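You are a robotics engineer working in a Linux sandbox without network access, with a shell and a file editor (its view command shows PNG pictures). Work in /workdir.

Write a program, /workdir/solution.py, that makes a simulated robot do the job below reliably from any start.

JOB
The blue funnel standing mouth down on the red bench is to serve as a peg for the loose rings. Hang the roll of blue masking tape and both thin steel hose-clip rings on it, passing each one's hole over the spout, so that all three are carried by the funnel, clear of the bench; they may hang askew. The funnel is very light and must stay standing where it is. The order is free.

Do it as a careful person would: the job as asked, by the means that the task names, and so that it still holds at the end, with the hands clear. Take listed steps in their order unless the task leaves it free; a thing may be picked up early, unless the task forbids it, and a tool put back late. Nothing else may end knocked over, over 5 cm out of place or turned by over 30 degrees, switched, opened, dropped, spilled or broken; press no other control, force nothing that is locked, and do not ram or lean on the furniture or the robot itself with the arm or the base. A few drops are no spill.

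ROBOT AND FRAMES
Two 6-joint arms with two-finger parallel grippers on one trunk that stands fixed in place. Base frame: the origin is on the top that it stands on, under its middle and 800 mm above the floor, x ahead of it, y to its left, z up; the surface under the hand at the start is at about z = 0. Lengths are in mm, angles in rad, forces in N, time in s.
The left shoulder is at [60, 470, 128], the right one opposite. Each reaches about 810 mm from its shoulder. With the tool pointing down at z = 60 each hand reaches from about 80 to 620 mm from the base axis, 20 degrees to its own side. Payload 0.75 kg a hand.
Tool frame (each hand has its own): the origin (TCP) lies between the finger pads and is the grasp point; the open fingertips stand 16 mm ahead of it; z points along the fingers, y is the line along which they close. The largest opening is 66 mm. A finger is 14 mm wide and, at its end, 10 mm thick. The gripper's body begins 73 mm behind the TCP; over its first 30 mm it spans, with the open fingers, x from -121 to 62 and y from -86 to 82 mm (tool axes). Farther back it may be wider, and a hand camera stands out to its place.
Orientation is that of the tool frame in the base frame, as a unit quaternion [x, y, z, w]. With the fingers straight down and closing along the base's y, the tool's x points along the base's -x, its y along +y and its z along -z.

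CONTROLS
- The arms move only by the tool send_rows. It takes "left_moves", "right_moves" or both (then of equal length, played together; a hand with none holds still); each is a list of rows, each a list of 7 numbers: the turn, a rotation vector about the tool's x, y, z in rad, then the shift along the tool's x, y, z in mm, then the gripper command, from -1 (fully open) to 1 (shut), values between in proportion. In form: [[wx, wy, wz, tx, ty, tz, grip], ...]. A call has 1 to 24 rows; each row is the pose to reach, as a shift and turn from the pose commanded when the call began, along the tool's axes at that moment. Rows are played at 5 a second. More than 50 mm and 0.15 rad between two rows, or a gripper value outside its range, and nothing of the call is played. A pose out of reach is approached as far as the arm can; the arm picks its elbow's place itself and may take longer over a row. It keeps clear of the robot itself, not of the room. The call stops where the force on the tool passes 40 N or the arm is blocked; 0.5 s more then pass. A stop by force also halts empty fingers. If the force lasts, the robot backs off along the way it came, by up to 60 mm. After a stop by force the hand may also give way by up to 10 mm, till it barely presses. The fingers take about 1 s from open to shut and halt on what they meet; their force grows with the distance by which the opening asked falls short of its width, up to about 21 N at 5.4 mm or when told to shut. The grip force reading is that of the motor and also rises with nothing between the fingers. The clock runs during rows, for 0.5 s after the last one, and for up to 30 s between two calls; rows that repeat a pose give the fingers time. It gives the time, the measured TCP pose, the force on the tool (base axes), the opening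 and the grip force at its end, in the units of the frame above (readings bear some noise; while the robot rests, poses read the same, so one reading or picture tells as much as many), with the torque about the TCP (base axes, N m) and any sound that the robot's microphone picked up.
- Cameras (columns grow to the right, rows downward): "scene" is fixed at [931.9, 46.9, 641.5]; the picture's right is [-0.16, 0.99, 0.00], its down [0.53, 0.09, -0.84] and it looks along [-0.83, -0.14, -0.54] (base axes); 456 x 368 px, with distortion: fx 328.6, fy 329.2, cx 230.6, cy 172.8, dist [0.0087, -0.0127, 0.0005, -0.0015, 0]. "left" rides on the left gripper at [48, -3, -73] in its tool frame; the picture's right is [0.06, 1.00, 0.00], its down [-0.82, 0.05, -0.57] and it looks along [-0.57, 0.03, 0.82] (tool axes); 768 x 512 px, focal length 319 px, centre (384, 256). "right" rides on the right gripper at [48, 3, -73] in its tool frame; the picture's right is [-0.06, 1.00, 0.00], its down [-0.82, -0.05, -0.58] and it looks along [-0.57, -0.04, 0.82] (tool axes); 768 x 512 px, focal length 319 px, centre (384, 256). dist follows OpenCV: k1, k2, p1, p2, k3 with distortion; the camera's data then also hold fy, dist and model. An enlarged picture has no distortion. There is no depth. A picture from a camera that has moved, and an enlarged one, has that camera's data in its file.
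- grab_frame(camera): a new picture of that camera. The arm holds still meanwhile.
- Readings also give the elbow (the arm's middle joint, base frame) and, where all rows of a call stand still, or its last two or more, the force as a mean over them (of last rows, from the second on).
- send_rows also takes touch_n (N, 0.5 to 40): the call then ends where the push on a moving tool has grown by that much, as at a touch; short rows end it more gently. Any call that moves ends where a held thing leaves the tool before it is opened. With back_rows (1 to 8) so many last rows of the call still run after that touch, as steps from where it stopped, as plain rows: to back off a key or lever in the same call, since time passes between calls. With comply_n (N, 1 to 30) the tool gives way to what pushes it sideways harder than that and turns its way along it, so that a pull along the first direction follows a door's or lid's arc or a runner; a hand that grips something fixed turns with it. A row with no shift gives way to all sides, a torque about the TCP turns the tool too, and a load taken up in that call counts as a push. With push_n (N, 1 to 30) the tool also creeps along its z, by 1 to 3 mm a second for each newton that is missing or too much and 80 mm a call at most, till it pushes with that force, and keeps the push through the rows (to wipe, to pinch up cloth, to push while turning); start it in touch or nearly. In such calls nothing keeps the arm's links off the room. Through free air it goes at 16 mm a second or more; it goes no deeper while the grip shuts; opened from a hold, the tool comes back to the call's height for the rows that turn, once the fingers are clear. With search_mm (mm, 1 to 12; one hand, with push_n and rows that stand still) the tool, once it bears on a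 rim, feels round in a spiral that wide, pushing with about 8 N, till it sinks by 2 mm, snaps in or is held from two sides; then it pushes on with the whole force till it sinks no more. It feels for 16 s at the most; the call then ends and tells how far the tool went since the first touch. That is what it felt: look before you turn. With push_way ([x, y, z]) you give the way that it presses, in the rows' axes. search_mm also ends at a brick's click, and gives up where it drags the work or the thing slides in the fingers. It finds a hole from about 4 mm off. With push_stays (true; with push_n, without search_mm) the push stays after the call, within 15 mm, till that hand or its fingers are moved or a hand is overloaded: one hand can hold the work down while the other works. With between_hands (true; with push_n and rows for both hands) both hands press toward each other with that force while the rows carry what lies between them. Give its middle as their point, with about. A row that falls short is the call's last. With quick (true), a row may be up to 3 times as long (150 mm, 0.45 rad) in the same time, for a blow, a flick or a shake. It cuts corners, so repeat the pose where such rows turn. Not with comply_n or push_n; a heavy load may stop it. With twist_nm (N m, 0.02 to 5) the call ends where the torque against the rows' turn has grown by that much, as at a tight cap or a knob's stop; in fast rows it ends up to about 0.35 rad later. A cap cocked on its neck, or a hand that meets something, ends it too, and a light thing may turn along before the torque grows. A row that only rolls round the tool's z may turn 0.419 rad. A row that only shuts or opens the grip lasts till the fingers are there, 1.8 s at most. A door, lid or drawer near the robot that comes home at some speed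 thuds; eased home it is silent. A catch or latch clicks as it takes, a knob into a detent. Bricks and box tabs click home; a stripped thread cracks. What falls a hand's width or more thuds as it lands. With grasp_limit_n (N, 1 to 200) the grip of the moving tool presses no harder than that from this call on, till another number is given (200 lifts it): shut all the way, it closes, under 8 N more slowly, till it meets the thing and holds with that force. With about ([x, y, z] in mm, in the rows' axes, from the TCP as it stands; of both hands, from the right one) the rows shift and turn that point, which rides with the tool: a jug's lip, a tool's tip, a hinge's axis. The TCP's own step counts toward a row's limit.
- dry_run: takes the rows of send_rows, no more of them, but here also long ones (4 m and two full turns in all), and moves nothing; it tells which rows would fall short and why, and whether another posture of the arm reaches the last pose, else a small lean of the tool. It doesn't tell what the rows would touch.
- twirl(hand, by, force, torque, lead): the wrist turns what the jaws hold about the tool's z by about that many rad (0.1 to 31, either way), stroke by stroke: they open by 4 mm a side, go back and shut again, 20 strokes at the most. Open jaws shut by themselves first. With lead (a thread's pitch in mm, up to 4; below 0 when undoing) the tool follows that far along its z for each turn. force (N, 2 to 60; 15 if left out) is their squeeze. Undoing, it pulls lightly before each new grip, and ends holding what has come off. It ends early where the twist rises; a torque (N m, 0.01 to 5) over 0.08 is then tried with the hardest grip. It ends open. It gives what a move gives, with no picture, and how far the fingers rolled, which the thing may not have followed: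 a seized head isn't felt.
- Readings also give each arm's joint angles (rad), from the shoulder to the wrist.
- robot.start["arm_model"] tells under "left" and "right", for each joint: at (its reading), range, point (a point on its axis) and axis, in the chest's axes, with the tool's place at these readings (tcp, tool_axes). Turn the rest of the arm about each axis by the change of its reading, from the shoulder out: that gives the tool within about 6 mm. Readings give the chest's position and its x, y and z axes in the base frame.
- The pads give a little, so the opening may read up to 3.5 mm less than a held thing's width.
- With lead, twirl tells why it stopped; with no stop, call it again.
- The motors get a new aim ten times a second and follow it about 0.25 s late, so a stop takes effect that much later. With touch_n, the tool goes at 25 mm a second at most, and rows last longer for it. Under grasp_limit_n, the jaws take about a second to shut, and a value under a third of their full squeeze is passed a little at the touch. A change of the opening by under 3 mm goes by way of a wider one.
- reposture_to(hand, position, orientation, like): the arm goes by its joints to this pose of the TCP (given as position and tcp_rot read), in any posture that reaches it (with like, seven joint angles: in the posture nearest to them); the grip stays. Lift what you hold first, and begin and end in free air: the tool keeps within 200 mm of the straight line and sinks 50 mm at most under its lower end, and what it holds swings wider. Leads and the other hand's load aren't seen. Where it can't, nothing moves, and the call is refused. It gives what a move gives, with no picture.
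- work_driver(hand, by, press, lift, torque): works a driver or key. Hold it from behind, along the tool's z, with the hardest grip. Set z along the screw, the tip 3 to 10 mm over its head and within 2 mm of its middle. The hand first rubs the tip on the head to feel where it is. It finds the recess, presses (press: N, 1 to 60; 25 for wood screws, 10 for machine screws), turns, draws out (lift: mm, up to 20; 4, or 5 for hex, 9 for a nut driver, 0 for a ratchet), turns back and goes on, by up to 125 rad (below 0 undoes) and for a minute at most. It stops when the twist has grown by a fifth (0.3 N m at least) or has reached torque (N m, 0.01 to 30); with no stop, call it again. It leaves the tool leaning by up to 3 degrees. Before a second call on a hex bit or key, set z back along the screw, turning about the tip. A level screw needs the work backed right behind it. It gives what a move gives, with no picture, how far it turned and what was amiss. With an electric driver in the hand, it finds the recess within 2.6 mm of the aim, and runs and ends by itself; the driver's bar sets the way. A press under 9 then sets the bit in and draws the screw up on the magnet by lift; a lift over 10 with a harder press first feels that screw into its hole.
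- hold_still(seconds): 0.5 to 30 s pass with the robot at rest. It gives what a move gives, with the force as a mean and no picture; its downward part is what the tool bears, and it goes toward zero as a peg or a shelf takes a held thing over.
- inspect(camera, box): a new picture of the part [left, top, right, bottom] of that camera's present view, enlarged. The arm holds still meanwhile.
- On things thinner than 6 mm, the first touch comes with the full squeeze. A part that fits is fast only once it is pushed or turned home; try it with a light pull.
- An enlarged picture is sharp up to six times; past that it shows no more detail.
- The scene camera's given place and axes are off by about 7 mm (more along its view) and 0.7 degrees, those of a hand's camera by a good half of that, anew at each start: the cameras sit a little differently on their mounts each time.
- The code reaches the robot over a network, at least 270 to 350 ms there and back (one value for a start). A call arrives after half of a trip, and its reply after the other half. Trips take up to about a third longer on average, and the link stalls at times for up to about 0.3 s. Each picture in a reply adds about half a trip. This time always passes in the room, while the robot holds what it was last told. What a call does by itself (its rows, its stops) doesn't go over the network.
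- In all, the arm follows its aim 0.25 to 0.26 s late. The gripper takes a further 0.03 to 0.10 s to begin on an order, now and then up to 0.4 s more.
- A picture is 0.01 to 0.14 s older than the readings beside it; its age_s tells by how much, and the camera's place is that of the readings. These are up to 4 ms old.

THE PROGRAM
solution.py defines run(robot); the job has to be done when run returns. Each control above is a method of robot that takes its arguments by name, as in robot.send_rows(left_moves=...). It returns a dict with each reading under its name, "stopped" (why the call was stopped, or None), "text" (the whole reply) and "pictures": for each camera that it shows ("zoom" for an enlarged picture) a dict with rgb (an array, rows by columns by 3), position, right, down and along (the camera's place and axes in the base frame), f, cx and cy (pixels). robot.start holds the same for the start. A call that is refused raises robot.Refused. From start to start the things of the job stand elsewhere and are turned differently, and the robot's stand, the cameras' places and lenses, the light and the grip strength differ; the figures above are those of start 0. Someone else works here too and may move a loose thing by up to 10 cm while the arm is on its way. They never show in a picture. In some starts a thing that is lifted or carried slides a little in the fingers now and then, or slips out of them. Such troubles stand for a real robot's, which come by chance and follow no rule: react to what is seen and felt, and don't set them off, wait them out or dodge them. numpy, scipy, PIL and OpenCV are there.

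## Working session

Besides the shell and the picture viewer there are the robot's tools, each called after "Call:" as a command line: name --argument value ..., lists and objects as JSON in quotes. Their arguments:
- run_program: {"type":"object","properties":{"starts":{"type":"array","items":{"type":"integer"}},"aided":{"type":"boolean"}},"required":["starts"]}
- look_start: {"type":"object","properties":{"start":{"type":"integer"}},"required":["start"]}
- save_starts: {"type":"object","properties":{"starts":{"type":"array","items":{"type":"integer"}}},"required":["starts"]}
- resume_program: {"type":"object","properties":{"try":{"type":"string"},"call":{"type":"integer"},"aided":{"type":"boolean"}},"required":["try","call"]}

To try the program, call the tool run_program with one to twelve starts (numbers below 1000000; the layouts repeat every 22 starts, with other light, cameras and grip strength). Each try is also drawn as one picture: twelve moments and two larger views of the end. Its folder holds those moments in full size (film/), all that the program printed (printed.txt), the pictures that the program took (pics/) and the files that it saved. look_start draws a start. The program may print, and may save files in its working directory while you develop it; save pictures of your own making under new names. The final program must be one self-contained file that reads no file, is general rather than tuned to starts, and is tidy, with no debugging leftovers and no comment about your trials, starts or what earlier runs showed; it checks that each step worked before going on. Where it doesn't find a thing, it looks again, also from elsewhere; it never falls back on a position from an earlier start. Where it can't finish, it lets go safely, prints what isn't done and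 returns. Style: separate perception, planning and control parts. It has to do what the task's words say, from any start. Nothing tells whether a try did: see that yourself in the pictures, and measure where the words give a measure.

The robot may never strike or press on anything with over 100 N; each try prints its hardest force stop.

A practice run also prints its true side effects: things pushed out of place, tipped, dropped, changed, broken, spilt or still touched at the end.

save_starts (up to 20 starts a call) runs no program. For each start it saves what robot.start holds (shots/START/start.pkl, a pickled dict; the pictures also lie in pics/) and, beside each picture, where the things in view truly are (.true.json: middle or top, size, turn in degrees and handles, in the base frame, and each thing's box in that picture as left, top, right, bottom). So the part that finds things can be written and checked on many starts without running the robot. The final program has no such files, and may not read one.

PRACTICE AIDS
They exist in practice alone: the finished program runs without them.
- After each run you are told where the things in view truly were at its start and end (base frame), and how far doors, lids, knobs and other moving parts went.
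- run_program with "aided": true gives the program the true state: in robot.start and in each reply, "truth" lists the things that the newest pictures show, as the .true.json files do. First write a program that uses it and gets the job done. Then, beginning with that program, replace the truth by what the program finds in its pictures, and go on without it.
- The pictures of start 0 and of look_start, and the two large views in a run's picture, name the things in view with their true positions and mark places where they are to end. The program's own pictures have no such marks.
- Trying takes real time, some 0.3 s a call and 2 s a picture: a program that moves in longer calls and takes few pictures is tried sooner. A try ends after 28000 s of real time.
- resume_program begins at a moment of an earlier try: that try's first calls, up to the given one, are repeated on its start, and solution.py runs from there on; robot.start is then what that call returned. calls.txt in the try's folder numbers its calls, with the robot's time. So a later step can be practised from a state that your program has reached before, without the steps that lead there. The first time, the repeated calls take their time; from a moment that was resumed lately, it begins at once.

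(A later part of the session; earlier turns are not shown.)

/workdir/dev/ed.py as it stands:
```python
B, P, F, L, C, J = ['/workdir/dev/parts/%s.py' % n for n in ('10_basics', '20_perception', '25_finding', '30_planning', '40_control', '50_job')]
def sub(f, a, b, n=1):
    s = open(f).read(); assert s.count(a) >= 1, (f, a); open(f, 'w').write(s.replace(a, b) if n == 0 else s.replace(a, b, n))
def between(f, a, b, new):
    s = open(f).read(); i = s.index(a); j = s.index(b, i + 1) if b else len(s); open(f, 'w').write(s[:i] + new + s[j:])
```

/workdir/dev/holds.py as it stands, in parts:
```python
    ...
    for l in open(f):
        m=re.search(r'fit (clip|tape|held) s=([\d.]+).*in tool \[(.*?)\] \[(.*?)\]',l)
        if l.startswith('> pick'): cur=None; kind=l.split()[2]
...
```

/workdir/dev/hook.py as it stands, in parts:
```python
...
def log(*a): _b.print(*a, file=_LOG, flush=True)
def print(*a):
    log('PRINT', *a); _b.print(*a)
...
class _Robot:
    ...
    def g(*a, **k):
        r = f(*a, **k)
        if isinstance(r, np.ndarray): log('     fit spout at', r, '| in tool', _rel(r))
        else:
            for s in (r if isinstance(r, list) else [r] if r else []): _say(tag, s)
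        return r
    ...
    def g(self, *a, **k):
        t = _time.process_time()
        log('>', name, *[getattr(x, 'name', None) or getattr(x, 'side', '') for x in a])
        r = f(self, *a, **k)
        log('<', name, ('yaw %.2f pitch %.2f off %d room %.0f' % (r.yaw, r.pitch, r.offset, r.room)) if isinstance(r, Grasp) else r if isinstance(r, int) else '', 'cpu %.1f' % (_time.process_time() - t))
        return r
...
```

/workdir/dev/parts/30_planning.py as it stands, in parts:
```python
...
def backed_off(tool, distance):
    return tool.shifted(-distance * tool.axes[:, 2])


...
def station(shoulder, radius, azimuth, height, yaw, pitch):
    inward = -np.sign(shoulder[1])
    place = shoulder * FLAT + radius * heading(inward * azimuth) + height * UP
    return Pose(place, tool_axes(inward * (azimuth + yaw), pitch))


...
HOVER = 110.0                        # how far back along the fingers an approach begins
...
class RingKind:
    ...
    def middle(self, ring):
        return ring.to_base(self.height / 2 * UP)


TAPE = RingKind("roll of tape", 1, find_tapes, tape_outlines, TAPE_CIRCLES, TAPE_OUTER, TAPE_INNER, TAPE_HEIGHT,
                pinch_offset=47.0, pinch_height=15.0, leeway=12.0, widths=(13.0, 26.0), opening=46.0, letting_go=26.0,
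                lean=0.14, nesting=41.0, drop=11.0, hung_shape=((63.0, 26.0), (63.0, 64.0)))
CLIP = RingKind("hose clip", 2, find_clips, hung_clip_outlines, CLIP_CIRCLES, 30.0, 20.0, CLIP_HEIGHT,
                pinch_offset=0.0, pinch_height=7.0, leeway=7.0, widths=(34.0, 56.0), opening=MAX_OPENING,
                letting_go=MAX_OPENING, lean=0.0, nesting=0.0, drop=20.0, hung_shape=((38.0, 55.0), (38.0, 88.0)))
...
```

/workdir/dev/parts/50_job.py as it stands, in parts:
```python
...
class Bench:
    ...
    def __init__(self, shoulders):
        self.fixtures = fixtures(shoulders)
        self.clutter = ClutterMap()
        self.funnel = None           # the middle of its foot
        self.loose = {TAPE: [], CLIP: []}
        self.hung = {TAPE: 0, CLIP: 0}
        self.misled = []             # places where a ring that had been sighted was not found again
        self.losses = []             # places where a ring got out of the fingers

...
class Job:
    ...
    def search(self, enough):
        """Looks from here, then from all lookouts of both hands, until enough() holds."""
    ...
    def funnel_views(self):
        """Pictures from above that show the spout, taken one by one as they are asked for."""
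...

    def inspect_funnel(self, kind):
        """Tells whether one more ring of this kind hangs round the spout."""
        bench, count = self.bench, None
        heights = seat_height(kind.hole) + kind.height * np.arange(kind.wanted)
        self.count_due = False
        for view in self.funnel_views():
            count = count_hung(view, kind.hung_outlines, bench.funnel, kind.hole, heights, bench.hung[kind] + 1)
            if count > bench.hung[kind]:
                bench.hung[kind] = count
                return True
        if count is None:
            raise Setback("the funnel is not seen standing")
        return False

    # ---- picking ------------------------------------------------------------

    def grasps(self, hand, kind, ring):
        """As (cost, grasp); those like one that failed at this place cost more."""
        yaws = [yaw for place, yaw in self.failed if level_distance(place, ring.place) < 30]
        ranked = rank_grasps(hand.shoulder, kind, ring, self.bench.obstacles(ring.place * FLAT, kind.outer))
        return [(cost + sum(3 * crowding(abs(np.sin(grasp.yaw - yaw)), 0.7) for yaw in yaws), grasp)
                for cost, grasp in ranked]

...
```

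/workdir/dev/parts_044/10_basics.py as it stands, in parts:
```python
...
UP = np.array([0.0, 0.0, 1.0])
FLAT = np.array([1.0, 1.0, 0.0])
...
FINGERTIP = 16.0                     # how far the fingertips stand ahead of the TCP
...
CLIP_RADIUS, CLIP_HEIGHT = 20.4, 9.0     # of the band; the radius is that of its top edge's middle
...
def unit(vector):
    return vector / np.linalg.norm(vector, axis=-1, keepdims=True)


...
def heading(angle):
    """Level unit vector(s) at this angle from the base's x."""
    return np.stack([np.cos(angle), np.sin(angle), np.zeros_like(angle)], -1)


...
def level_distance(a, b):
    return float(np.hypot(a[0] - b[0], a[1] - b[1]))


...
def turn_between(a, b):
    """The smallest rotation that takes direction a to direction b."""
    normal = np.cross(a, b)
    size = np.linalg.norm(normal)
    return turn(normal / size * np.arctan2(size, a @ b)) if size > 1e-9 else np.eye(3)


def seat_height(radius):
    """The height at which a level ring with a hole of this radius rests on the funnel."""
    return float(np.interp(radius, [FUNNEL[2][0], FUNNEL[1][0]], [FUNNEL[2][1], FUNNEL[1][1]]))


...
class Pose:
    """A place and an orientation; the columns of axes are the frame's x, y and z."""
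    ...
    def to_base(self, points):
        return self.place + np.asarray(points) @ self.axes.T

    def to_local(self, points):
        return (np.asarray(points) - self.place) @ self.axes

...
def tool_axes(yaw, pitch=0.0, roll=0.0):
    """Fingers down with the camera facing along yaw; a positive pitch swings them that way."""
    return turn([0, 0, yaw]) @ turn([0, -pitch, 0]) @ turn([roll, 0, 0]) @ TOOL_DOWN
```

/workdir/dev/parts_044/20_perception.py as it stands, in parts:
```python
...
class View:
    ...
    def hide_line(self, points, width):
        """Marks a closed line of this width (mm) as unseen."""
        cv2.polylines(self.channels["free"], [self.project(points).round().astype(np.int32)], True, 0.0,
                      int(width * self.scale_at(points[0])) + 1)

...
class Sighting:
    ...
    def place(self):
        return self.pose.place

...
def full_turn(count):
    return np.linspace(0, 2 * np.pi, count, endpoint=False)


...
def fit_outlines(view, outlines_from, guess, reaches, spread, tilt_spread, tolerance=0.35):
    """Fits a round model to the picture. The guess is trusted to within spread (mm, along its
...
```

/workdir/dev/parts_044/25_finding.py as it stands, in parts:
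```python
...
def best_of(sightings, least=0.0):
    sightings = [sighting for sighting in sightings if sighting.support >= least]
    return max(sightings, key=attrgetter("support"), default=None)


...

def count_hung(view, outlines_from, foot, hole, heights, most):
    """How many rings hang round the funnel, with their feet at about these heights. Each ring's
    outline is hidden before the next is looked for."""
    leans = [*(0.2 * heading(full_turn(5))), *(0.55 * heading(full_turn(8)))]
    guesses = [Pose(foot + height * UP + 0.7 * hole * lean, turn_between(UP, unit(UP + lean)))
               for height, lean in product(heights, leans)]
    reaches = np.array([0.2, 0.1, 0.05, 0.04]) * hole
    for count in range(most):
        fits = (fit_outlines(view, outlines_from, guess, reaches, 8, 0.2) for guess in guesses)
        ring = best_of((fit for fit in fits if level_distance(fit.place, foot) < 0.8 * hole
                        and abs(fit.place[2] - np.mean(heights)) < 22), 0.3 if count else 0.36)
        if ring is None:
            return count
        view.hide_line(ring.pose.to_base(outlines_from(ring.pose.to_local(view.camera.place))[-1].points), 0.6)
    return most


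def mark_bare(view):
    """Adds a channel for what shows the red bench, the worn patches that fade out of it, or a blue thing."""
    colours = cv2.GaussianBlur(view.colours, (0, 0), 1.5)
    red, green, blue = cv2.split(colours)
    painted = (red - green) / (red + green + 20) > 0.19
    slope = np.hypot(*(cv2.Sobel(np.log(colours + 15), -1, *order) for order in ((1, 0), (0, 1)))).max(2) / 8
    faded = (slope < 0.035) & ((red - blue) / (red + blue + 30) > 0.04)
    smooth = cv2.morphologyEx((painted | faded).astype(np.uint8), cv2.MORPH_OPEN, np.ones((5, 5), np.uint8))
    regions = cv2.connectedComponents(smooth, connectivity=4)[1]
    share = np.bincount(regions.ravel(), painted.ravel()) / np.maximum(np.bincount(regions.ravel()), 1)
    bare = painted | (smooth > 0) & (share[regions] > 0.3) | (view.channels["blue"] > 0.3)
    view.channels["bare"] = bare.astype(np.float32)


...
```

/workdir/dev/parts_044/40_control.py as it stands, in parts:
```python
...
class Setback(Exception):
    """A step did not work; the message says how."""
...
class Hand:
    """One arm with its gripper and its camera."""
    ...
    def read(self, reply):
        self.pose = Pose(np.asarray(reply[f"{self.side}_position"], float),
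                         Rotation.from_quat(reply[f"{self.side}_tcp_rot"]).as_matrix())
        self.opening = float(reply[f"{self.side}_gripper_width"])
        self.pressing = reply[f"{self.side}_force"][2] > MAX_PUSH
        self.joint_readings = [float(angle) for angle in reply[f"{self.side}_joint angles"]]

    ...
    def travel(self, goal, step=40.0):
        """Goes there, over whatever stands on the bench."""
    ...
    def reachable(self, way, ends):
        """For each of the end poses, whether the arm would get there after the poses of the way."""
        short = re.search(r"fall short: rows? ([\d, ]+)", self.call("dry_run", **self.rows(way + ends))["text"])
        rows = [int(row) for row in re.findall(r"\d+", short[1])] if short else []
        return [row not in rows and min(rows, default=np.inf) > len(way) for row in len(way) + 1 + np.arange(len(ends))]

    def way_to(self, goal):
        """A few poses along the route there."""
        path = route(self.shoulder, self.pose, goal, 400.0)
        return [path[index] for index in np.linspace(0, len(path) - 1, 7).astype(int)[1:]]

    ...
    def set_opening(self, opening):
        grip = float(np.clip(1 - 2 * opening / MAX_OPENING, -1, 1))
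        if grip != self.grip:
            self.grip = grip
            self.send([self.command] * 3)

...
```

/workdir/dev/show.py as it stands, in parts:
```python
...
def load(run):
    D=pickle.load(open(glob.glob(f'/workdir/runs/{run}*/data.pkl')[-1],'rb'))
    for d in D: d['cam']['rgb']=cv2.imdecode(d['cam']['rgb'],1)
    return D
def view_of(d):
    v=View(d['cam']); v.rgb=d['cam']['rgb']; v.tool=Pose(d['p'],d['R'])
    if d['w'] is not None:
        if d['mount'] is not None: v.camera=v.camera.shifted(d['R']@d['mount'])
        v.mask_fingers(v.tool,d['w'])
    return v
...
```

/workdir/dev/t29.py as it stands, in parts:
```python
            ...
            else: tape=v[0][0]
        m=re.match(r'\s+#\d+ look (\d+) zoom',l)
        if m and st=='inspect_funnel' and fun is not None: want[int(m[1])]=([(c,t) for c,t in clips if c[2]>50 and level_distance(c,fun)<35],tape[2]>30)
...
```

```bash
cd /workdir; cat > dev/t46.py <<'E'
import re,glob,numpy as np
np.set_printoptions(precision=1,suppress=True,linewidth=200)
num=lambda s:[float(x) for x in re.findall(r'-?\d+\.?\d*',s)]
rows=[]
for f in sorted(glob.glob('runs/0[234]*/log.txt')):
    if int(f[5:8])<27: continue
    L=open(f).read().split('\n'); kind=None; g=None
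    for i,l in enumerate(L):
        if l.startswith('> pick'): kind=l[7:11]
        if l.startswith('< choose_grasp'): g=num(l)
        if 'can_close' in l and kind=='hose':
            nxt=[x for x in L[i+1:i+22] if not x.startswith(('     err','      truth','    TEXT'))]
            j=[k for k,x in enumerate(nxt) if 'd=[0. 0. 0.]' in x or 'd=[ 0.  0. -0.]' in x or re.search(r'd=\[\s*-?0\.\s+-?0\.\s+-?0\.\]',x)]
            if not j or any('can_close' in x or 'PRINT' in x for x in nxt[:j[0]]): continue
            w=float(re.search(r'w=([\d.]+)',nxt[j[0]])[1])
            fit=[x for x in L[max(i-12,0):i] if 'fit clip' in x]
            if not fit: continue
            it=num(fit[-1].split('in tool')[1])
            Fz=[x for x in L[max(i-12,0):i] if ' rows ' in x]
            rest=nxt[j[0]:j[0]+5]
            out='LOST' if any('not in the fingers' in x or 'left the tool' in x for x in rest) else 'edge' if any('edge' in x for x in rest) else 'stop' if any('limit' in x for x in rest) else 'ok'
            held=[num(x.split('in tool')[1]) for x in rest if 'fit held' in x]
            rows.append((f[5:-8],g[1],it,w,out,held[0] if held else None))
for r in sorted(rows,key=lambda r:(r[1],r[4])):
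    if r[4]!='ok' or r[1]<=-0.3: print(r[0].ljust(13),'%5.2f'%r[1],np.array(r[2]),r[3],r[4],None if r[5] is None else np.array(r[5]))
from collections import Counter
print(sorted(Counter((r[1],r[4]) for r in rows).items()))
E
python3 dev/t46.py
```

```text
037_start0    -0.72 [-3.9 -0.3 18.6 37.6 -0. ] 40.7 ok [-5.  -0.2 16.8 39.8  0.8]
037_start5    -0.72 [-1.7 -0.1 20.1 37.4 -0.7] 39.0 ok [ 0.8 -0.2 21.1 36.7  2.3]
029_start32   -0.68 [-1.8 -5.4 19.7 35.2 -0.4] 38.7 edge [-1.9  0.  20.3 41.5 -0. ]
029_start43   -0.68 [ 0.1 -3.1 21.2 35.8 -0.2] 48.2 edge [-1.   4.  20.5 37.3  1.4]
033_start76   -0.68 [ 0.6 -5.9 22.2 33.7 -0.2] 38.9 edge [-1.6  0.  23.8 50.4 -0. ]
045_start98   -0.68 [-1.8 -4.6 19.3 36.6  0.4] 39.2 edge [-0.2 -0.  21.4 38.   0. ]
045_start99   -0.68 [-3.5  0.1 18.8 36.2  1.2] 39.2 edge [-1.4 -0.2 20.2 36.3 -0. ]
029_start11   -0.68 [-1.7  0.3 20.2 35.7  0.1] 39.1 ok [-1.4  0.1 19.5 37.3  1.4]
030_start63   -0.68 [-1.7 -6.1 20.5 36.3  0.2] 48.1 ok [-2.5 -4.2 19.7 35.8  0. ]
033_start67   -0.68 [-4.9 -2.6 16.1 36.9  0.1] 38.8 ok [-7.6 -0.  13.1 39.5  0. ]
043_start6    -0.68 [-4.1  0.  17.8 36.3  0.3] 38.9 ok [-3.7  0.  17.1 38.8  0.4]
044_start87   -0.68 [-1.9 -3.7 19.7 36.4 -0.8] 48.2 ok [-3.2  3.6 18.8 38.4 -0. ]
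039_start0    -0.55 [-3.2  6.9 19.8 28.9 -2. ] 49.5 LOST None
033_start77   -0.55 [-0.6  0.1 19.9 30.5 -1. ] 39.4 edge [ 4.5  0.2 24.4 39.1 -0. ]
039_start11   -0.55 [-2.1  0.4 19.6 30.2 -3. ] 39.0 edge [ 2.4  0.4 23.6 50.1 -0. ]
039_start5    -0.55 [ 1.  -0.9 20.7 29.  -0.5] 38.9 edge [ 3.1 -1.  20.9 30.3 -1.8]
039_start5    -0.55 [-0.3  4.9 21.8 28.8 -2.7] 47.1 edge [ 2.   3.2 21.5 32.4  0. ]
031_start45   -0.55 [-1.8 -0.5 17.6 29.1  0.5] 40.7 ok [-2.2  0.  17.  30.9  1.4]
031_start53   -0.55 [-1.3  3.4 19.1 28.9  0.3] 39.4 ok [ 0.7  0.1 18.8 31.2 -0.9]
031_start61   -0.55 [-1.1 -1.8 19.8 29.7 -0.2] 40.7 ok [-0.9 -0.1 19.2 31.2  0.9]
033_start75   -0.55 [-2.2 -0.8 18.5 30.2  0.3] 39.2 ok [-1.1 -0.4 17.9 31.6  0.6]
036_start0    -0.55 [-1.8 -5.7 19.6 29.  -0.9] 50.2 ok [-2.1 -4.8 19.3 31.3 -2.5]
036_start2    -0.55 [-1.1  3.9 19.2 29.5  0.4] 47.4 ok [-0.7  3.8 18.7 29.   3.3]
036_start5    -0.55 [-0.4  0.3 19.4 29.8 -1. ] 39.0 ok [ 2.8  0.  20.  29.9  0. ]
039_start0    -0.55 [-2.  -3.6 18.8 27.8  0.4] 46.9 ok [ 0.9 -4.  19.9 32.2 -2.4]
039_start0    -0.55 [-1.2  6.3 19.2 29.  -0.1] 50.1 ok [-1.8  4.  18.1 31.   2.5]
039_start11   -0.55 [-2.2 -1.4 18.4 27.   3.4] 39.9 ok [-3.  -0.1 17.6 30.2  4.3]
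039_start5    -0.55 [-0.6 -2.5 19.9 29.7 -0.6] 48.2 ok [ 0.7 -5.3 18.5 32.1  1.7]
039_start5    -0.55 [-0.8  2.9 20.8 29.3 -1.6] 47.2 ok [-1.8  3.2 19.5 32.3 -0.6]
044_start83   -0.55 [-2.  -0.1 18.3 30.8  2.4] 40.9 ok [-1.   0.1 18.2 24.6  1. ]
040_start6    -0.50 [ 0.9 -0.6 20.8 21.8  4.2] 39.1 LOST None
040_start5    -0.50 [-1.   4.6 19.6 27.6  0.6] 48.2 ok [-0.4  4.  19.1 29.3  3.4]
040_start5    -0.50 [ 0.1 -4.6 19.3 27.   0.1] 47.8 ok [-0.6 -4.4 16.3 36.6  0.1]
040_start5    -0.50 [-0.3 -2.5 19.4 28.9 -0.7] 47.5 ok [ 4.8 -4.8 20.5 29.4  2.2]
040_start5    -0.50 [ 0.   8.3 21.2 27.1 -1. ] 40.9 ok [ 7.   1.2 21.9 16.4 -0. ]
040_start6    -0.50 [-0.1  2.5 20.1 28.2  2.6] 47.8 ok [ 4.1  4.  21.3 32.4  3.8]
040_start6    -0.50 [ 0.6 -2.  20.  26.4 -0.4] 39.2 ok [ 0.2  0.  18.6 22.8 -0. ]
040_start8    -0.50 [-3.4 -1.5 21.  25.7 -4.7] 39.1 ok [-5.5  0.5 19.3 33.1 -2.3]
040_start8    -0.50 [-1.4  1.2 22.6 27.6 -0. ] 39.4 ok [-1.5  0.4 22.5 24.3  0.9]
040_start8    -0.50 [-0.7 -0.9 22.2 25.9  0.8] 39.6 ok [-1.5  0.2 21.3 25.3  3.3]
045_start91   -0.42 [ 6.4 -5.6 24.1 19.7  0.2] 30.2 LOST None
031_start45   -0.42 [ 1.6 -1.  20.2 20.8  0.8] 38.8 edge [ 4.2 -0.1 20.9 29.9  0.6]
032_start45   -0.42 [ 0.5 -0.8 19.9 22.   1.7] 40.3 ok [-0.4 -0.4 18.6 22.4  4.9]
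032_start45   -0.42 [ 0.4  0.7 18.8 22.1  0.1] 39.6 ok [ 0.6 -0.1 18.7 24.1  3.7]
033_start66   -0.42 [ 0.5 -4.2 18.6 25.1 -0.6] 47.8 ok [ 2.7 -4.5 18.7 22.3  2.3]
033_start76   -0.42 [-2.5  5.3 17.2 21.   5.3] 50.1 ok [-2.7  4.1 17.3 20.9  5.7]
033_start76   -0.42 [ 0.1  4.  17.7 21.3  1.3] 39.5 ok [ 0.9  0.  17.3 19.1  2. ]
036_start0    -0.42 [-1.6 -0.6 18.  25.2  1.2] 40.7 ok [-1.5 -0.5 17.4 22.6  0.3]
044_start88   -0.42 [-0.5 -4.9 19.1 23.3  0.1] 46.9 ok [-1.2 -4.2 18.5 26.2  0. ]
044_start89   -0.42 [ 0.5 -3.  19.7 22.7  5. ] 40.7 ok [-0.6 -0.2 18.8 23.5  3.9]
045_start97   -0.42 [ 0.1  3.4 19.8 26.2 -1.4] 38.9 ok [ 1.  -0.  19.5 18.3  0. ]
044_start82   -0.30 [-0.3 -0.2 19.3 16.7 -1.1] 39.3 LOST None
045_start91   -0.30 [-0.9 -0.7 18.1 17.   0.1] 39.2 LOST None
029_start25   -0.30 [-1.5 -3.2 18.2 17.1  0.2] 39.2 ok [-1.2 -0.  17.8 17.5  0. ]
029_start32   -0.30 [-0.2 -0.  18.8 17.  -2. ] 39.2 ok [ 0.1  0.1 18.5 15.  -0.6]
030_start59   -0.30 [-1.9  1.  17.8 17.6  0. ] 40.9 ok [-1.4 -0.2 17.7 15.6 -0.9]
030_start60   -0.30 [ 0.3 -2.1 18.1 15.5 -0.2] 38.9 ok [-0.1 -0.2 18.  15.5 -1.4]
030_start62   -0.30 [-0.7 -9.  18.6 17.1  1.6] 50.5 ok [-0.3 -4.9 18.4 14.8  0.9]
031_start44   -0.30 [ 0.6 -7.8 19.  18.1  1.4] 48.0 ok [ 1.7 -4.8 18.8 15.5  2.3]
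031_start61   -0.30 [ 3.  -2.6 19.4 16.7  0.6] 39.2 ok [ 3.5 -0.4 18.7 16.1  0.6]
032_start44   -0.30 [ 1.9 -8.2 19.3 17.3  1.6] 50.1 ok [ 1.8 -4.8 19.  13.3  2. ]
033_start67   -0.30 [ 1.  -0.7 17.9 19.3  1.6] 40.6 ok [ 0.6  0.  17.6 19.1 -0. ]
033_start69   -0.30 [-1.6 -1.9 18.5 17.5 -0.4] 39.0 ok [-1.1  0.1 18.4 17.5 -0.9]
033_start77   -0.30 [ 1.6  1.5 19.  17.3 -5.1] 39.1 ok [ 2.6 -0.2 19.4 28.7  1.4]
042_start6    -0.30 [-0.7  4.1 17.6 16.7 -0.2] 40.5 ok [-0.2  0.1 18.  17.4 -0.7]
043_start6    -0.30 [ 0.1  4.5 18.1 17.  -0. ] 39.1 ok [ 0.2  0.1 18.4 17.6 -0.9]
044_start87   -0.30 [ 0.2  2.2 18.6 13.3  5.4] 47.8 ok [-0.6  3.5 18.3 13.4  3.2]
044_start89   -0.30 [-2.2 -0.3 17.  16.9 -0.4] 40.6 ok [-2.9  0.1 16.8 16.4 -0.9]
045_start99   -0.30 [-1.5 -0.2 17.  19.4  1.1] 41.0 ok [-1.3 -0.2 17.1 17.5  0.6]
031_start53   -0.30 [ 1.2  2.1 21.  19.2 -1.6] 55.4 stop None
031_start61   -0.15 [ 2.8 -1.  19.2  7.9 -0.5] 40.7 LOST None
045_start99   -0.15 [ 2.1 -3.  17.6  8.2  0.2] 41.4 stop None
043_start6     0.00 [ 0.5 -0.9 16.1 -0.1  0.1] 39.8 LOST None
044_start78    0.00 [ 2.1 -1.5 16.1  0.2 -0.2] 40.6 LOST None
045_start98    0.00 [ 1.2  0.1 15.2  1.2 -0.6] 39.1 LOST None
031_start61    0.00 [-0.3 -0.  17.4 -0.1  0.1] 38.9 edge [  1.4  -0.3  25.5 -25.7   1.4]
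031_start57    0.30 [  5.5  -0.4  17.9 -17.3  -0.2] 41.0 edge [ 12.3   2.2  26.8 -53.1  -2.9]
[((-0.72, 'ok'), 2), ((-0.68, 'edge'), 5), ((-0.68, 'ok'), 5), ((-0.55, 'LOST'), 1), ((-0.55, 'edge'), 4), ((-0.55, 'ok'), 13), ((-0.5, 'LOST'), 1), ((-0.5, 'ok'), 9), ((-0.42, 'LOST'), 1), ((-0.42, 'edge'), 1), ((-0.42, 'ok'), 9), ((-0.3, 'LOST'), 2), ((-0.3, 'ok'), 16), ((-0.3, 'stop'), 1), ((-0.15, 'LOST'), 1), ((-0.15, 'ok'), 30), ((-0.15, 'stop'), 1), ((0.0, 'LOST'), 3), ((0.0, 'edge'), 1), ((0.0, 'ok'), 63), ((0.18, 'ok'), 22), ((0.3, 'edge'), 1), ((0.3, 'ok'), 5), ((0.42, 'ok'), 1), ((0.55, 'ok'), 1)]
```

```bash
cd /workdir; for s in 90 102; do echo == $s; n=$(grep -n "not seen on the funnel" runs/045_start$s/log.txt | head -1 | cut -d: -f1); sed -n "$((n-34)),$((n+1))p" runs/045_start$s/log.txt | grep -v "^     err\|rows " | cut -c1-150; grep -n "inspect_funnel" runs/045_start$s/log.txt | tail -6; done
```

```text
== 90
> survey 
  #151 look 55 
  #153 look 56 
  #155 look 57 
  #157 look 58 
     fit spout at [220.9 102.9  89.5] | in tool [-311.5  -35.4  147.4]
  #159 look 59 
     fit spout at [211.   74.5 104.5] | in tool [-74.1 198.8 162.3]
     fit clip s=0.47 at [389.4  73.7  29.7] tilt [-4.1 -6.6] | in tool [-251.   146.5  220.7] [11.2 -5.1]
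  #160 look 60 zoom
     fit clip s=0.43 at [386.7  73.2  29.5] tilt [ 4.6 -2.9] | in tool [-247.3  146.3  221.9] [ 1.7 -4. ]
  #162 look 61 
     fit spout at [212.4  67.9 111. ] | in tool [-38.8  28.6 128.7]
     fit clip s=0.43 at [405.2  85.7  11.3] tilt [ 1.2 -0. ] | in tool [ -89.2 -147.   247.3] [-14.2  -2.2]
< survey  cpu 16.6
  #164 look 62 zoom
     fit spout at [216.7  58.7 125.6] | in tool [-10.6  -6.1  87.5]
< inspect_funnel False cpu 37.0
PRINT Trying again: the hose clip is not seen on the funnel.
> let_go
266:> inspect_funnel hose clip
271:< inspect_funnel True cpu 3.6
353:> inspect_funnel hose clip
401:< inspect_funnel False cpu 37.0
720:> inspect_funnel hose clip
740:< inspect_funnel True cpu 19.7
== 102
     fit spout at [223.6  69.5 123.5] | in tool [0.1 1.7 5.3]
      truth hose clip [222.  72.  65.] t22 [234.  72.  87.] t6
> let_go
      truth hose clip [224.  72.  65.] t20 [227.  66.  75.] t18
< let_go  cpu 0.0
> inspect_funnel hose clip
  #151 look 52 zoom
     fit spout at [222.   65.1 121.8] | in tool [-17.    1.4  95.2]
  #153 look 53 zoom
     fit spout at [226.1  66.6 124.8] | in tool [-17.2   0.9  87.8]
  #156 look 54 zoom
     fit spout at [218.5  68.6 116.1] | in tool [-21.2  -2.9  93.3]
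  #160 look 55 zoom
     fit spout at [233.   76.3 116.4] | in tool [-25.9  -9.6  99.3]
< inspect_funnel False cpu 16.9
PRINT Trying again: the hose clip is not seen on the funnel.
> let_go
284:> inspect_funnel hose clip
289:< inspect_funnel True cpu 3.7
373:> inspect_funnel hose clip
394:< inspect_funnel False cpu 16.9
554:> inspect_funnel hose clip
574:< inspect_funnel False cpu 12.0
```

```bash
cd /workdir; python3 dev/show.py 045_start102 52-55 2; cp m0.png m1.png; sed -n '353,385p' runs/045_start90/log.txt | grep look; sed -n '720,740p' runs/045_start90/log.txt | grep look;  grep -n "def hung_clip_outlines" -B3 -A25 dev/parts/20_perception.py
```

```text
  #142 look 52 zoom
  #144 look 53 zoom
  #147 look 54 zoom
  #151 look 55 
  #153 look 56 
  #155 look 57 
  #157 look 58 
  #327 look 156 zoom
  #330 look 157 zoom
  #333 look 158 zoom
  #335 look 159 zoom
260-    return [Outline(*circle(CLIP_RADIUS, CLIP_HEIGHT, full_turn(90)), {"pale": 0.06, "light": 0.15}, ridge=True)]
261-
262-
263:def hung_clip_outlines(eye):
264-    """Against the blue funnel only the band's top edge is pale; its sides mirror the blue."""
265-    return [Outline(*circle(CLIP_RADIUS, CLIP_HEIGHT, full_turn(90)), {"pale": 0.12}, ridge=True)]
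266-
267-
268-def edge_response(profiles, rise, ridge=False, gap=4):
269-    """How much each position along each profile looks like an edge or a line; 1 is just enough."""
270-    before, after = (np.pad(part, pad, constant_values=np.nan) for part, pad in
271-                     ((profiles[:, :-gap], ((0, 0), (gap, 0))), (profiles[:, gap:], ((0, 0), (0, gap)))))
272-    return (profiles - np.maximum(before, after) if ridge else after - before) / rise
273-
274-
275-def best_offsets(response, offsets):
276-    """Per row: the offset in the middle of the strongest response near zero, and that response."""
277-    response = np.nan_to_num(response, nan=-1.0)
278-    nearness = 1 - 0.4 * (offsets / offsets[-1]) ** 2
279-    best = (response * nearness).argmax(1)
280-    strength = response[np.arange(len(best)), best]
281-    weights = np.clip(response - 0.6 * strength[:, None], 0, None)
282-    weights *= np.abs(np.arange(len(offsets)) - best[:, None]) <= 6
283-    return (weights @ offsets) / np.maximum(weights.sum(1), 1e-6), strength
284-
285-
286-def match_outlines(view, pose, outlines, reach):
287-    """Searches reach mm to either side of the outlines; gives the model points, the normals
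288-    and the pixels of what was found, and how many points were looked for in all."""
```

View /workdir/m1.png

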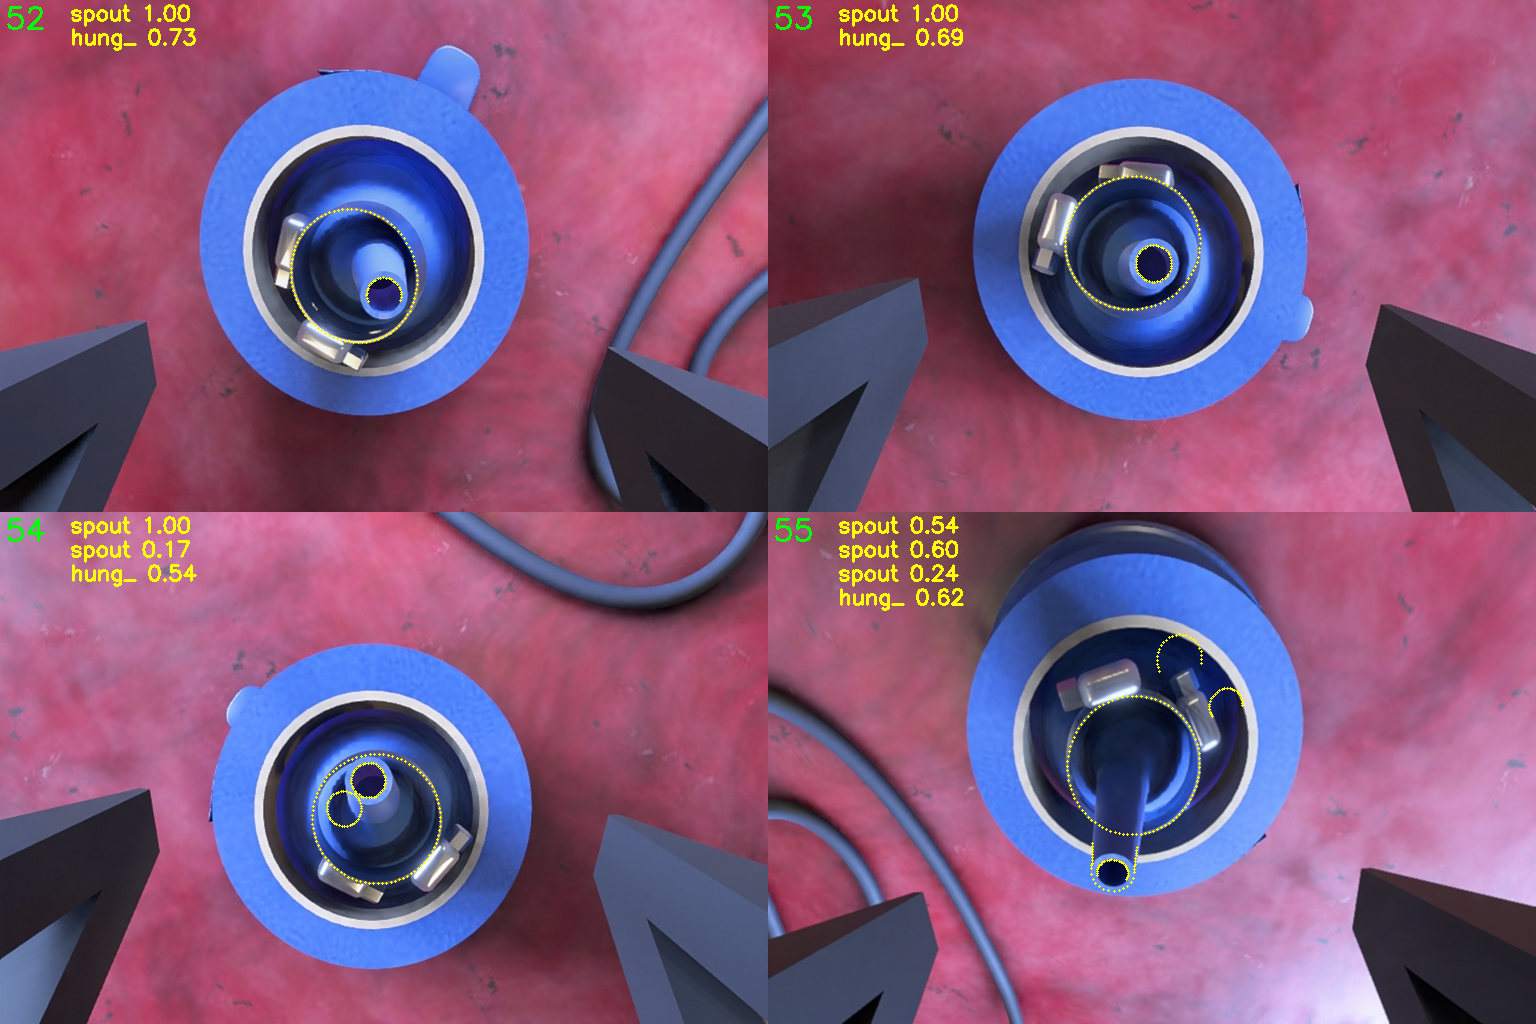

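```bash
cd /workdir/dev; cat > t47.py <<'E'
from show import *
import re,os
out=[]
for f in sorted(glob.glob('/workdir/runs/04[45]*/log.txt')):
    run=f.split('/')[-2]
    if not os.path.exists(f.replace('log.txt','data.pkl')): print('no data',run); continue
    D=pickle.load(open(f.replace('log.txt','data.pkl'),'rb')); L=open(f).read().split('\n')
    inside=False; zs=[]; side='l'
    for i,l in enumerate(L):
        if 'truth hose clip' in l: zs=[[float(x) for x in re.findall(r'-?\d+\.',m)] for m in re.findall(r'\[(.*?)\]',l)]
        m=re.search(r'rows ([lr])',l)
        if m: side=m[1]
        if l.startswith('> inspect_funnel hose'): inside=True
        if l.startswith('< inspect_funnel'): inside=False
        m=re.search(r'look (\d+) zoom',l)
        if inside and m and 'fit spout' in L[i+1]:
            d=D[int(m[1])]; fits=[(s,p,R) for n,p,R,s in d['fits'] if n=='hung_clip_outlines']
            if not fits: continue
            tip=np.array([float(x) for x in re.findall(r'-?\d+\.\d*',L[i+1])][:3])
            d['cam']['rgb']=cv2.imdecode(d['cam']['rgb'],1); v=view_of(d)
            good=[x for x in fits if x[0]>0.3 and level_distance(x[1],tip)<18]
            best=max(good,key=lambda x:x[0]) if good else None
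            top=max(good,key=lambda x:x[1][2]) if good else None
            foot=tip*FLAT
            tp=best_of((fit_outlines(v,tape_outlines,Pose(foot+33*UP+26*lean,turn_between(UP,unit(UP+lean))),np.array([0.2,0.1,0.05,0.04])*38,8,0.2) for lean in 0.2*heading(full_turn(5))))
            n=sum(z[2]>50 for z in zs)
            if best: print(run,m[1],side,'n',n,'true top %.0f'%max(z[2] for z in zs),'best z %.1f s %.2f'%(best[1][2],best[0]),'tip %.1f'%tip[2],'tape %.1f s %.2f'%(tp.place[2],tp.support),'rel %.1f'%(best[1][2]-tp.place[2]),'true zs',sorted(z[2] for z in zs),flush=True)
E
python3 t47.py
```

```text
044_start78 41 l n 1 true top 65 best z 67.0 s 0.80 tip 127.1 tape 37.3 s 0.96 rel 29.7 true zs [6.0, 65.0]
044_start78 54 l n 2 true top 76 best z 75.9 s 0.78 tip 127.2 tape 37.1 s 0.98 rel 38.8 true zs [65.0, 76.0]
044_start79 55 l n 1 true top 65 best z 64.9 s 0.73 tip 121.0 tape 36.4 s 0.82 rel 28.4 true zs [5.0, 65.0]
044_start79 72 l n 2 true top 73 best z 64.8 s 0.59 tip 120.9 tape 36.1 s 0.81 rel 28.6 true zs [65.0, 73.0]
044_start80 48 l n 1 true top 65 best z 61.7 s 0.86 tip 120.7 tape 33.3 s 0.96 rel 28.3 true zs [6.0, 65.0]
044_start80 60 r n 2 true top 75 best z 72.0 s 0.76 tip 118.5 tape 33.5 s 0.61 rel 38.5 true zs [65.0, 75.0]
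044_start81 27 l n 1 true top 65 best z 61.5 s 0.86 tip 122.1 tape 31.1 s 0.96 rel 30.4 true zs [6.0, 65.0]
044_start81 46 r n 2 true top 74 best z 56.7 s 0.47 tip 127.4 tape 38.6 s 0.72 rel 18.1 true zs [65.0, 74.0]
044_start81 47 l n 2 true top 74 best z 70.7 s 0.71 tip 120.9 tape 31.9 s 0.97 rel 38.8 true zs [65.0, 74.0]
044_start82 43 l n 1 true top 65 best z 61.4 s 0.69 tip 119.0 tape 31.8 s 0.97 rel 29.6 true zs [6.0, 65.0]
044_start83 36 l n 1 true top 65 best z 65.7 s 0.59 tip 120.7 tape 36.0 s 0.97 rel 29.7 true zs [6.0, 65.0]
044_start83 47 l n 2 true top 75 best z 65.8 s 0.53 tip 122.2 tape 36.0 s 0.96 rel 29.8 true zs [65.0, 75.0]
044_start84 43 l n 1 true top 65 best z 63.9 s 0.74 tip 122.8 tape 33.1 s 0.92 rel 30.9 true zs [6.0, 65.0]
044_start84 54 l n 2 true top 76 best z 73.8 s 0.79 tip 123.0 tape 33.3 s 0.96 rel 40.5 true zs [65.0, 76.0]
044_start85 40 r n 1 true top 66 best z 64.7 s 0.76 tip 125.0 tape 35.4 s 0.76 rel 29.3 true zs [6.0, 66.0]
044_start85 51 l n 2 true top 75 best z 65.4 s 0.70 tip 123.7 tape 36.4 s 0.93 rel 29.0 true zs [66.0, 75.0]
044_start86 39 r n 1 true top 65 best z 64.9 s 0.80 tip 125.7 tape 34.5 s 0.77 rel 30.4 true zs [6.0, 65.0]
044_start86 50 l n 2 true top 76 best z 78.9 s 0.71 tip 128.9 tape 36.8 s 0.93 rel 42.1 true zs [65.0, 76.0]
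044_start87 41 l n 1 true top 66 best z 68.7 s 0.70 tip 131.5 tape 38.4 s 0.97 rel 30.3 true zs [6.0, 66.0]
044_start87 52 l n 2 true top 77 best z 77.6 s 0.84 tip 131.0 tape 38.1 s 0.97 rel 39.6 true zs [66.0, 77.0]
044_start88 34 l n 1 true top 66 best z 58.9 s 0.88 tip 120.8 tape 28.0 s 0.97 rel 31.0 true zs [6.0, 66.0]
044_start88 52 l n 2 true top 75 best z 59.0 s 0.76 tip 120.4 tape 28.0 s 0.97 rel 31.0 true zs [66.0, 75.0]
044_start89 37 l n 1 true top 65 best z 64.2 s 0.71 tip 114.7 tape 34.9 s 0.97 rel 29.2 true zs [6.0, 65.0]
044_start89 51 l n 2 true top 74 best z 63.6 s 0.53 tip 114.8 tape 35.0 s 0.97 rel 28.6 true zs [65.0, 74.0]
045_start102 41 r n 1 true top 65 best z 64.8 s 0.64 tip 117.8 tape 33.4 s 0.73 rel 31.4 true zs [6.0, 65.0]
045_start102 52 l n 2 true top 75 best z 72.2 s 0.73 tip 121.8 tape 33.7 s 0.95 rel 38.5 true zs [65.0, 75.0]
045_start102 53 l n 2 true top 75 best z 75.8 s 0.69 tip 124.8 tape 37.5 s 0.95 rel 38.4 true zs [65.0, 75.0]
045_start102 54 l n 2 true top 75 best z 67.8 s 0.54 tip 116.1 tape 29.4 s 0.97 rel 38.4 true zs [65.0, 75.0]
045_start102 55 r n 2 true top 75 best z 71.6 s 0.62 tip 116.4 tape 32.8 s 0.77 rel 38.8 true zs [65.0, 75.0]
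045_start102 97 r n 2 true top 75 best z 71.8 s 0.62 tip 120.2 tape 32.8 s 0.78 rel 39.0 true zs [65.0, 75.0]
045_start102 98 l n 2 true top 75 best z 66.2 s 0.47 tip 123.0 tape 34.0 s 0.90 rel 32.2 true zs [65.0, 75.0]
045_start102 99 l n 2 true top 75 best z 68.8 s 0.57 tip 116.6 tape 29.8 s 0.93 rel 39.0 true zs [65.0, 75.0]
045_start102 100 l n 2 true top 75 best z 75.9 s 0.68 tip 125.1 tape 37.6 s 0.95 rel 38.3 true zs [65.0, 75.0]
045_start80 44 r n 1 true top 65 best z 62.3 s 0.69 tip 119.0 tape 32.4 s 0.61 rel 29.9 true zs [6.0, 65.0]
045_start80 55 l n 2 true top 77 best z 71.3 s 0.68 tip 121.6 tape 34.0 s 0.89 rel 37.3 true zs [65.0, 77.0]
045_start90 41 l n 1 true top 65 best z 63.5 s 0.79 tip 123.0 tape 32.6 s 0.96 rel 30.9 true zs [6.0, 65.0]
045_start90 52 l n 2 true top 75 best z 71.2 s 0.52 tip 125.7 tape 32.5 s 0.91 rel 38.7 true zs [65.0, 75.0]
045_start90 53 l n 2 true top 75 best z 70.3 s 0.62 tip 122.4 tape 30.5 s 0.96 rel 39.8 true zs [65.0, 75.0]
045_start90 54 l n 2 true top 75 best z 69.3 s 0.49 tip 124.6 tape 34.4 s 0.92 rel 34.9 true zs [65.0, 75.0]
045_start90 62 r n 2 true top 75 best z 75.8 s 0.43 tip 125.6 tape 35.0 s 0.75 rel 40.8 true zs [65.0, 75.0]
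045_start90 156 r n 2 true top 75 best z 75.4 s 0.40 tip 124.9 tape 34.9 s 0.72 rel 40.6 true zs [65.0, 75.0]
045_start90 157 l n 2 true top 75 best z 70.2 s 0.64 tip 122.7 tape 30.8 s 0.96 rel 39.4 true zs [65.0, 75.0]
045_start90 158 l n 2 true top 75 best z 74.1 s 0.52 tip 126.7 tape 34.5 s 0.94 rel 39.6 true zs [65.0, 75.0]
045_start90 159 l n 2 true top 75 best z 64.0 s 0.52 tip 122.9 tape 32.7 s 0.92 rel 31.3 true zs [65.0, 75.0]
045_start91 99 l n 1 true top 65 best z 60.0 s 0.74 tip 124.3 tape 29.0 s 0.97 rel 30.9 true zs [6.0, 65.0]
045_start92 38 r n 1 true top 66 best z 69.7 s 0.76 tip 129.7 tape 39.6 s 0.70 rel 30.0 true zs [6.0, 66.0]
045_start92 92 r n 1 true top 66 best z 70.8 s 0.74 tip 129.4 tape 39.7 s 0.66 rel 31.1 true zs [19.0, 66.0]
045_start92 93 l n 1 true top 66 best z 67.7 s 0.63 tip 126.5 tape 37.6 s 0.96 rel 30.2 true zs [19.0, 66.0]
045_start92 94 l n 1 true top 66 best z 59.6 s 0.67 tip 119.4 tape 31.1 s 0.97 rel 28.6 true zs [19.0, 66.0]
045_start92 95 l n 1 true top 66 best z 71.8 s 0.64 tip 131.5 tape 42.2 s 0.96 rel 29.6 true zs [19.0, 66.0]
045_start92 109 l n 2 true top 76 best z 77.6 s 0.89 tip 126.8 tape 37.5 s 0.97 rel 40.1 true zs [66.0, 76.0]
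045_start93 33 l n 1 true top 65 best z 62.9 s 0.82 tip 121.6 tape 33.2 s 0.95 rel 29.7 true zs [6.0, 65.0]
045_start93 51 r n 2 true top 75 best z 67.8 s 0.74 tip 128.3 tape 39.4 s 0.72 rel 28.4 true zs [65.0, 75.0]
045_start93 52 l n 2 true top 75 best z 73.3 s 0.74 tip 120.9 tape 33.5 s 0.97 rel 39.8 true zs [65.0, 75.0]
045_start94 28 l n 1 true top 66 best z 64.2 s 0.82 tip 124.0 tape 33.8 s 0.96 rel 30.4 true zs [6.0, 66.0]
045_start94 39 l n 2 true top 75 best z 63.3 s 0.83 tip 123.9 tape 33.6 s 0.95 rel 29.7 true zs [65.0, 75.0]
045_start95 31 l n 1 true top 65 best z 64.9 s 0.56 tip 121.6 tape 32.4 s 0.97 rel 32.6 true zs [6.0, 65.0]
045_start95 42 l n 2 true top 74 best z 72.9 s 0.74 tip 121.1 tape 32.1 s 0.95 rel 40.8 true zs [65.0, 74.0]
045_start96 29 l n 1 true top 65 best z 67.5 s 0.68 tip 124.7 tape 36.1 s 0.96 rel 31.4 true zs [6.0, 65.0]
045_start96 50 r n 2 true top 74 best z 70.9 s 0.67 tip 121.5 tape 29.8 s 0.80 rel 41.1 true zs [65.0, 74.0]
045_start97 37 l n 1 true top 65 best z 68.0 s 0.54 tip 125.3 tape 36.5 s 0.97 rel 31.5 true zs [6.0, 65.0]
045_start97 51 l n 2 true top 77 best z 78.7 s 0.79 tip 126.4 tape 36.6 s 0.89 rel 42.1 true zs [65.0, 77.0]
045_start98 29 l n 1 true top 66 best z 64.5 s 0.71 tip 123.1 tape 35.2 s 0.95 rel 29.3 true zs [6.0, 66.0]
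045_start98 56 l n 2 true top 76 best z 75.4 s 0.68 tip 124.5 tape 35.0 s 0.96 rel 40.4 true zs [66.0, 76.0]
045_start99 40 l n 1 true top 66 best z 72.6 s 0.63 tip 124.9 tape 40.9 s 0.93 rel 31.7 true zs [6.0, 66.0]
045_start99 52 l n 2 true top 74 best z 81.0 s 0.68 tip 126.7 tape 40.9 s 0.88 rel 40.2 true zs [66.0, 74.0]
```

```bash
cd /workdir/dev; cat x_guard.py; cat x_stand6.py; cat build.sh; grep -l "x_guard\|GUARD" -r ../runs/*/solution.py | head; ls ../runs | awk -F_ '{print $1}' | uniq | tr '\n' ' '
```

```text
def _exp(robot):
    hand = Hand(robot, 'left'); sh = hand.shoulder
    hand.travel(station(sh, 260, 1.3, 240, 0, 0))
    for opening, pitches in ((66, (-0.9, -0.78, -0.68, -0.55, -0.42)), (52, (-0.68,)), (0, (-0.68, -0.42))):
        hand.set_opening(opening)
        for pitch in pitches:
            res = []
            for z in (-10, -5, 0, 5, 10, 15, 20, 30):
                az = -1.5
                def pose(r): return Grasp(CLIP, az, pitch, 0.0).pose(sh * FLAT + r * heading(az) + z * UP)
                best = np.nan
                radii = np.arange(124, 73, -3.0)
                try: ok = hand.reachable(backed_off(pose(160), HOVER), [pose(r) for r in radii])
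                except Setback as e: log(e); break
                if any(ok): best = radii[ok].min()
                res.append(best)
            log('GUARD', opening, pitch, np.array(res))
    for pitch, z, r in ((-0.68, 10, 85), (-0.68, 0, 80), (-0.78, 10, 85)):
        log(hand.call('dry_run', **hand.rows([backed_off(pose(160), HOVER), pose(r)]))['text'])
_run = _exp
def _resumed(robot, start_no):
    first = _pickle.load(open('/workdir/shots/%d/start.pkl' % start_no, 'rb'))
    now = robot.start
    robot.start = first
    job = Job(robot)
    for hand in job.hands:
        hand.read(now); hand.command = hand.pose; hand.command_known = False
    return job

def _exp(robot):
    job = _resumed(robot, 6); bench = job.bench; bench.losses.append(np.array([73., 156, 0]))
    if not any(70 < t < 110 for t in _S["truth"]["hose clip"][:, 3]): return print("did not stand")
    job.widen_search(CLIP); keep = job.finders; job.finders = keep[-1:]
    job.use(job.hand); job.finders = keep
    job.repeat(lambda: not bench.hung[CLIP] and job.hang_next(CLIP), 5)
    job.park(); print(bench.hung.values())
_run = _exp
#!/bin/sh
cd /workdir/dev
if [ "$1" = final ]; then cat parts/*.py > ../solution.py; else cat parts/*.py hook.py $1 > ../solution.py; fi
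python3 -m py_compile ../solution.py
../runs/023_start21/solution.py
../runs/025_start21/solution.py
004 005 006 007 008 009 010 011 012 013 014 016 017 018 019 020 021 022 023 024 025 026 027 028 029 030 031 032 033 035 036 037 038 039 040 041 042 043 044 045 
```

```bash
cd /workdir/dev; cat > /tmp/e.py <<'E'
from ed import *
between(F,'def count_hung(','def mark_bare(','''def find_hung(view, outlines_from, foot, hole, heights, most):
    """The rings that hang round the funnel, with their feet at about these heights. Each ring's
    outline is hidden before the next is looked for."""
    leans, rings = [*(0.2 * heading(full_turn(5))), *(0.55 * heading(full_turn(8)))], []
    guesses = [Pose(foot + height * UP + 0.7 * hole * lean, turn_between(UP, unit(UP + lean)))
               for height, lean in product(heights, leans)]
    reaches = np.array([0.2, 0.1, 0.05, 0.04]) * hole
    while len(rings) < most:
        fits = (fit_outlines(view, outlines_from, guess, reaches, 8, 0.2) for guess in guesses)
        ring = best_of((fit for fit in fits if level_distance(fit.place, foot) < 0.8 * hole
                        and abs(fit.place[2] - np.mean(heights)) < 22), 0.3 if rings else 0.36)
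        if ring is None:
            break
        rings.append(ring)
        view.hide_line(ring.pose.to_base(outlines_from(ring.pose.to_local(view.camera.place))[-1].points), 0.6)
    return rings


''')
sub(L,'''        return ring.to_base(self.height / 2 * UP)
''','''        return ring.to_base(self.height / 2 * UP)

    def find_hung(self, view, funnel, most):
        heights = seat_height(self.hole) + self.height * np.arange(self.wanted)
        return find_hung(view, self.hung_outlines, funnel, self.hole, heights, most)
''')
sub(J,'''        self.hung = {TAPE: 0, CLIP: 0}
''','''        self.hung = {TAPE: 0, CLIP: 0}
        self.pile = np.nan           # how high over the hung tape the top clip lies
''')
between(J,'    def inspect_funnel(','    # ---- picking','''    def inspect_funnel(self, kind):
        """Tells whether one more ring of this kind hangs round the spout. Where a clip hides the
        one that it lies on, it tells by how much the pile has grown."""
        bench, rings = self.bench, None
        self.count_due = False
        for view in self.funnel_views():
            rings = kind.find_hung(view, bench.funnel, bench.hung[kind] + 1)
            tapes = TAPE.find_hung(view, bench.funnel, bench.hung[TAPE] if kind is CLIP else 0)
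            pile = max((ring.place[2] - tape.place[2] for ring, tape in product(rings, tapes)), default=np.nan)
            if len(rings) > bench.hung[kind] or pile > bench.pile + 0.6 * CLIP_HEIGHT:
                bench.hung[kind], bench.pile = bench.hung[kind] + 1, pile
                return True
        if rings is None:
            raise Setback("the funnel is not seen standing")
        return False

''')
E
PYTHONPATH=. python3 /tmp/e.py
cat > x_guard2.py <<'E'

def _exp(robot):
    hand = Hand(robot, 'left'); sh = hand.shoulder
    hand.travel(station(sh, 260, 1.3, 240, 0, 0))
    def tip_pose(point, yaw, pitch, roll=0.0):
        axes = tool_axes(yaw, pitch, roll)
        return Pose(point - FINGERTIP * axes[:, 2], axes)
    for opening in (66, 0):
        hand.set_opening(opening)
        az = -1.3
        for pitch in (0.0, -0.3, -0.55, -0.8):
            res = []
            for off in (-1.57, -1.2, -0.8, -0.4, 0, 0.4, 0.8, 1.2, 1.57):
                def pose(r): return tip_pose(sh * FLAT + r * heading(az) + 4 * UP, az + off, pitch)
                radii = np.arange(172, 75, -6.0)
                try: ok = hand.reachable(hand.way_to(backed_off(pose(190), HOVER)), [pose(r) for r in radii])
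                except Setback as e: log(e); res.append(-1); continue
                res.append(radii[ok].min() if any(ok) else np.nan)
            log('GUARD base', opening, pitch, np.array(res))
        for az in (0.8, -0.8):
          for pitch in (-0.55, -0.3, 0.0, 0.3, 0.55):
            res = []
            for off in (-1.57, -0.8, 0, 0.8, 1.57):
                def pose(r): return tip_pose(r * heading(az) + 4 * UP, -1.57 + off, pitch)
                radii = np.arange(120, 35, -5.0)
                try: ok = hand.reachable(hand.way_to(backed_off(pose(170), HOVER)), [pose(r) for r in radii])
                except Setback as e: log(e); res.append(-1); continue
                res.append(radii[ok].min() if any(ok) else np.nan)
            log('GUARD mast', opening, az, pitch, np.array(res))
_run = _exp
E
./build.sh x_guard2.py
```

```text
(no output)
```

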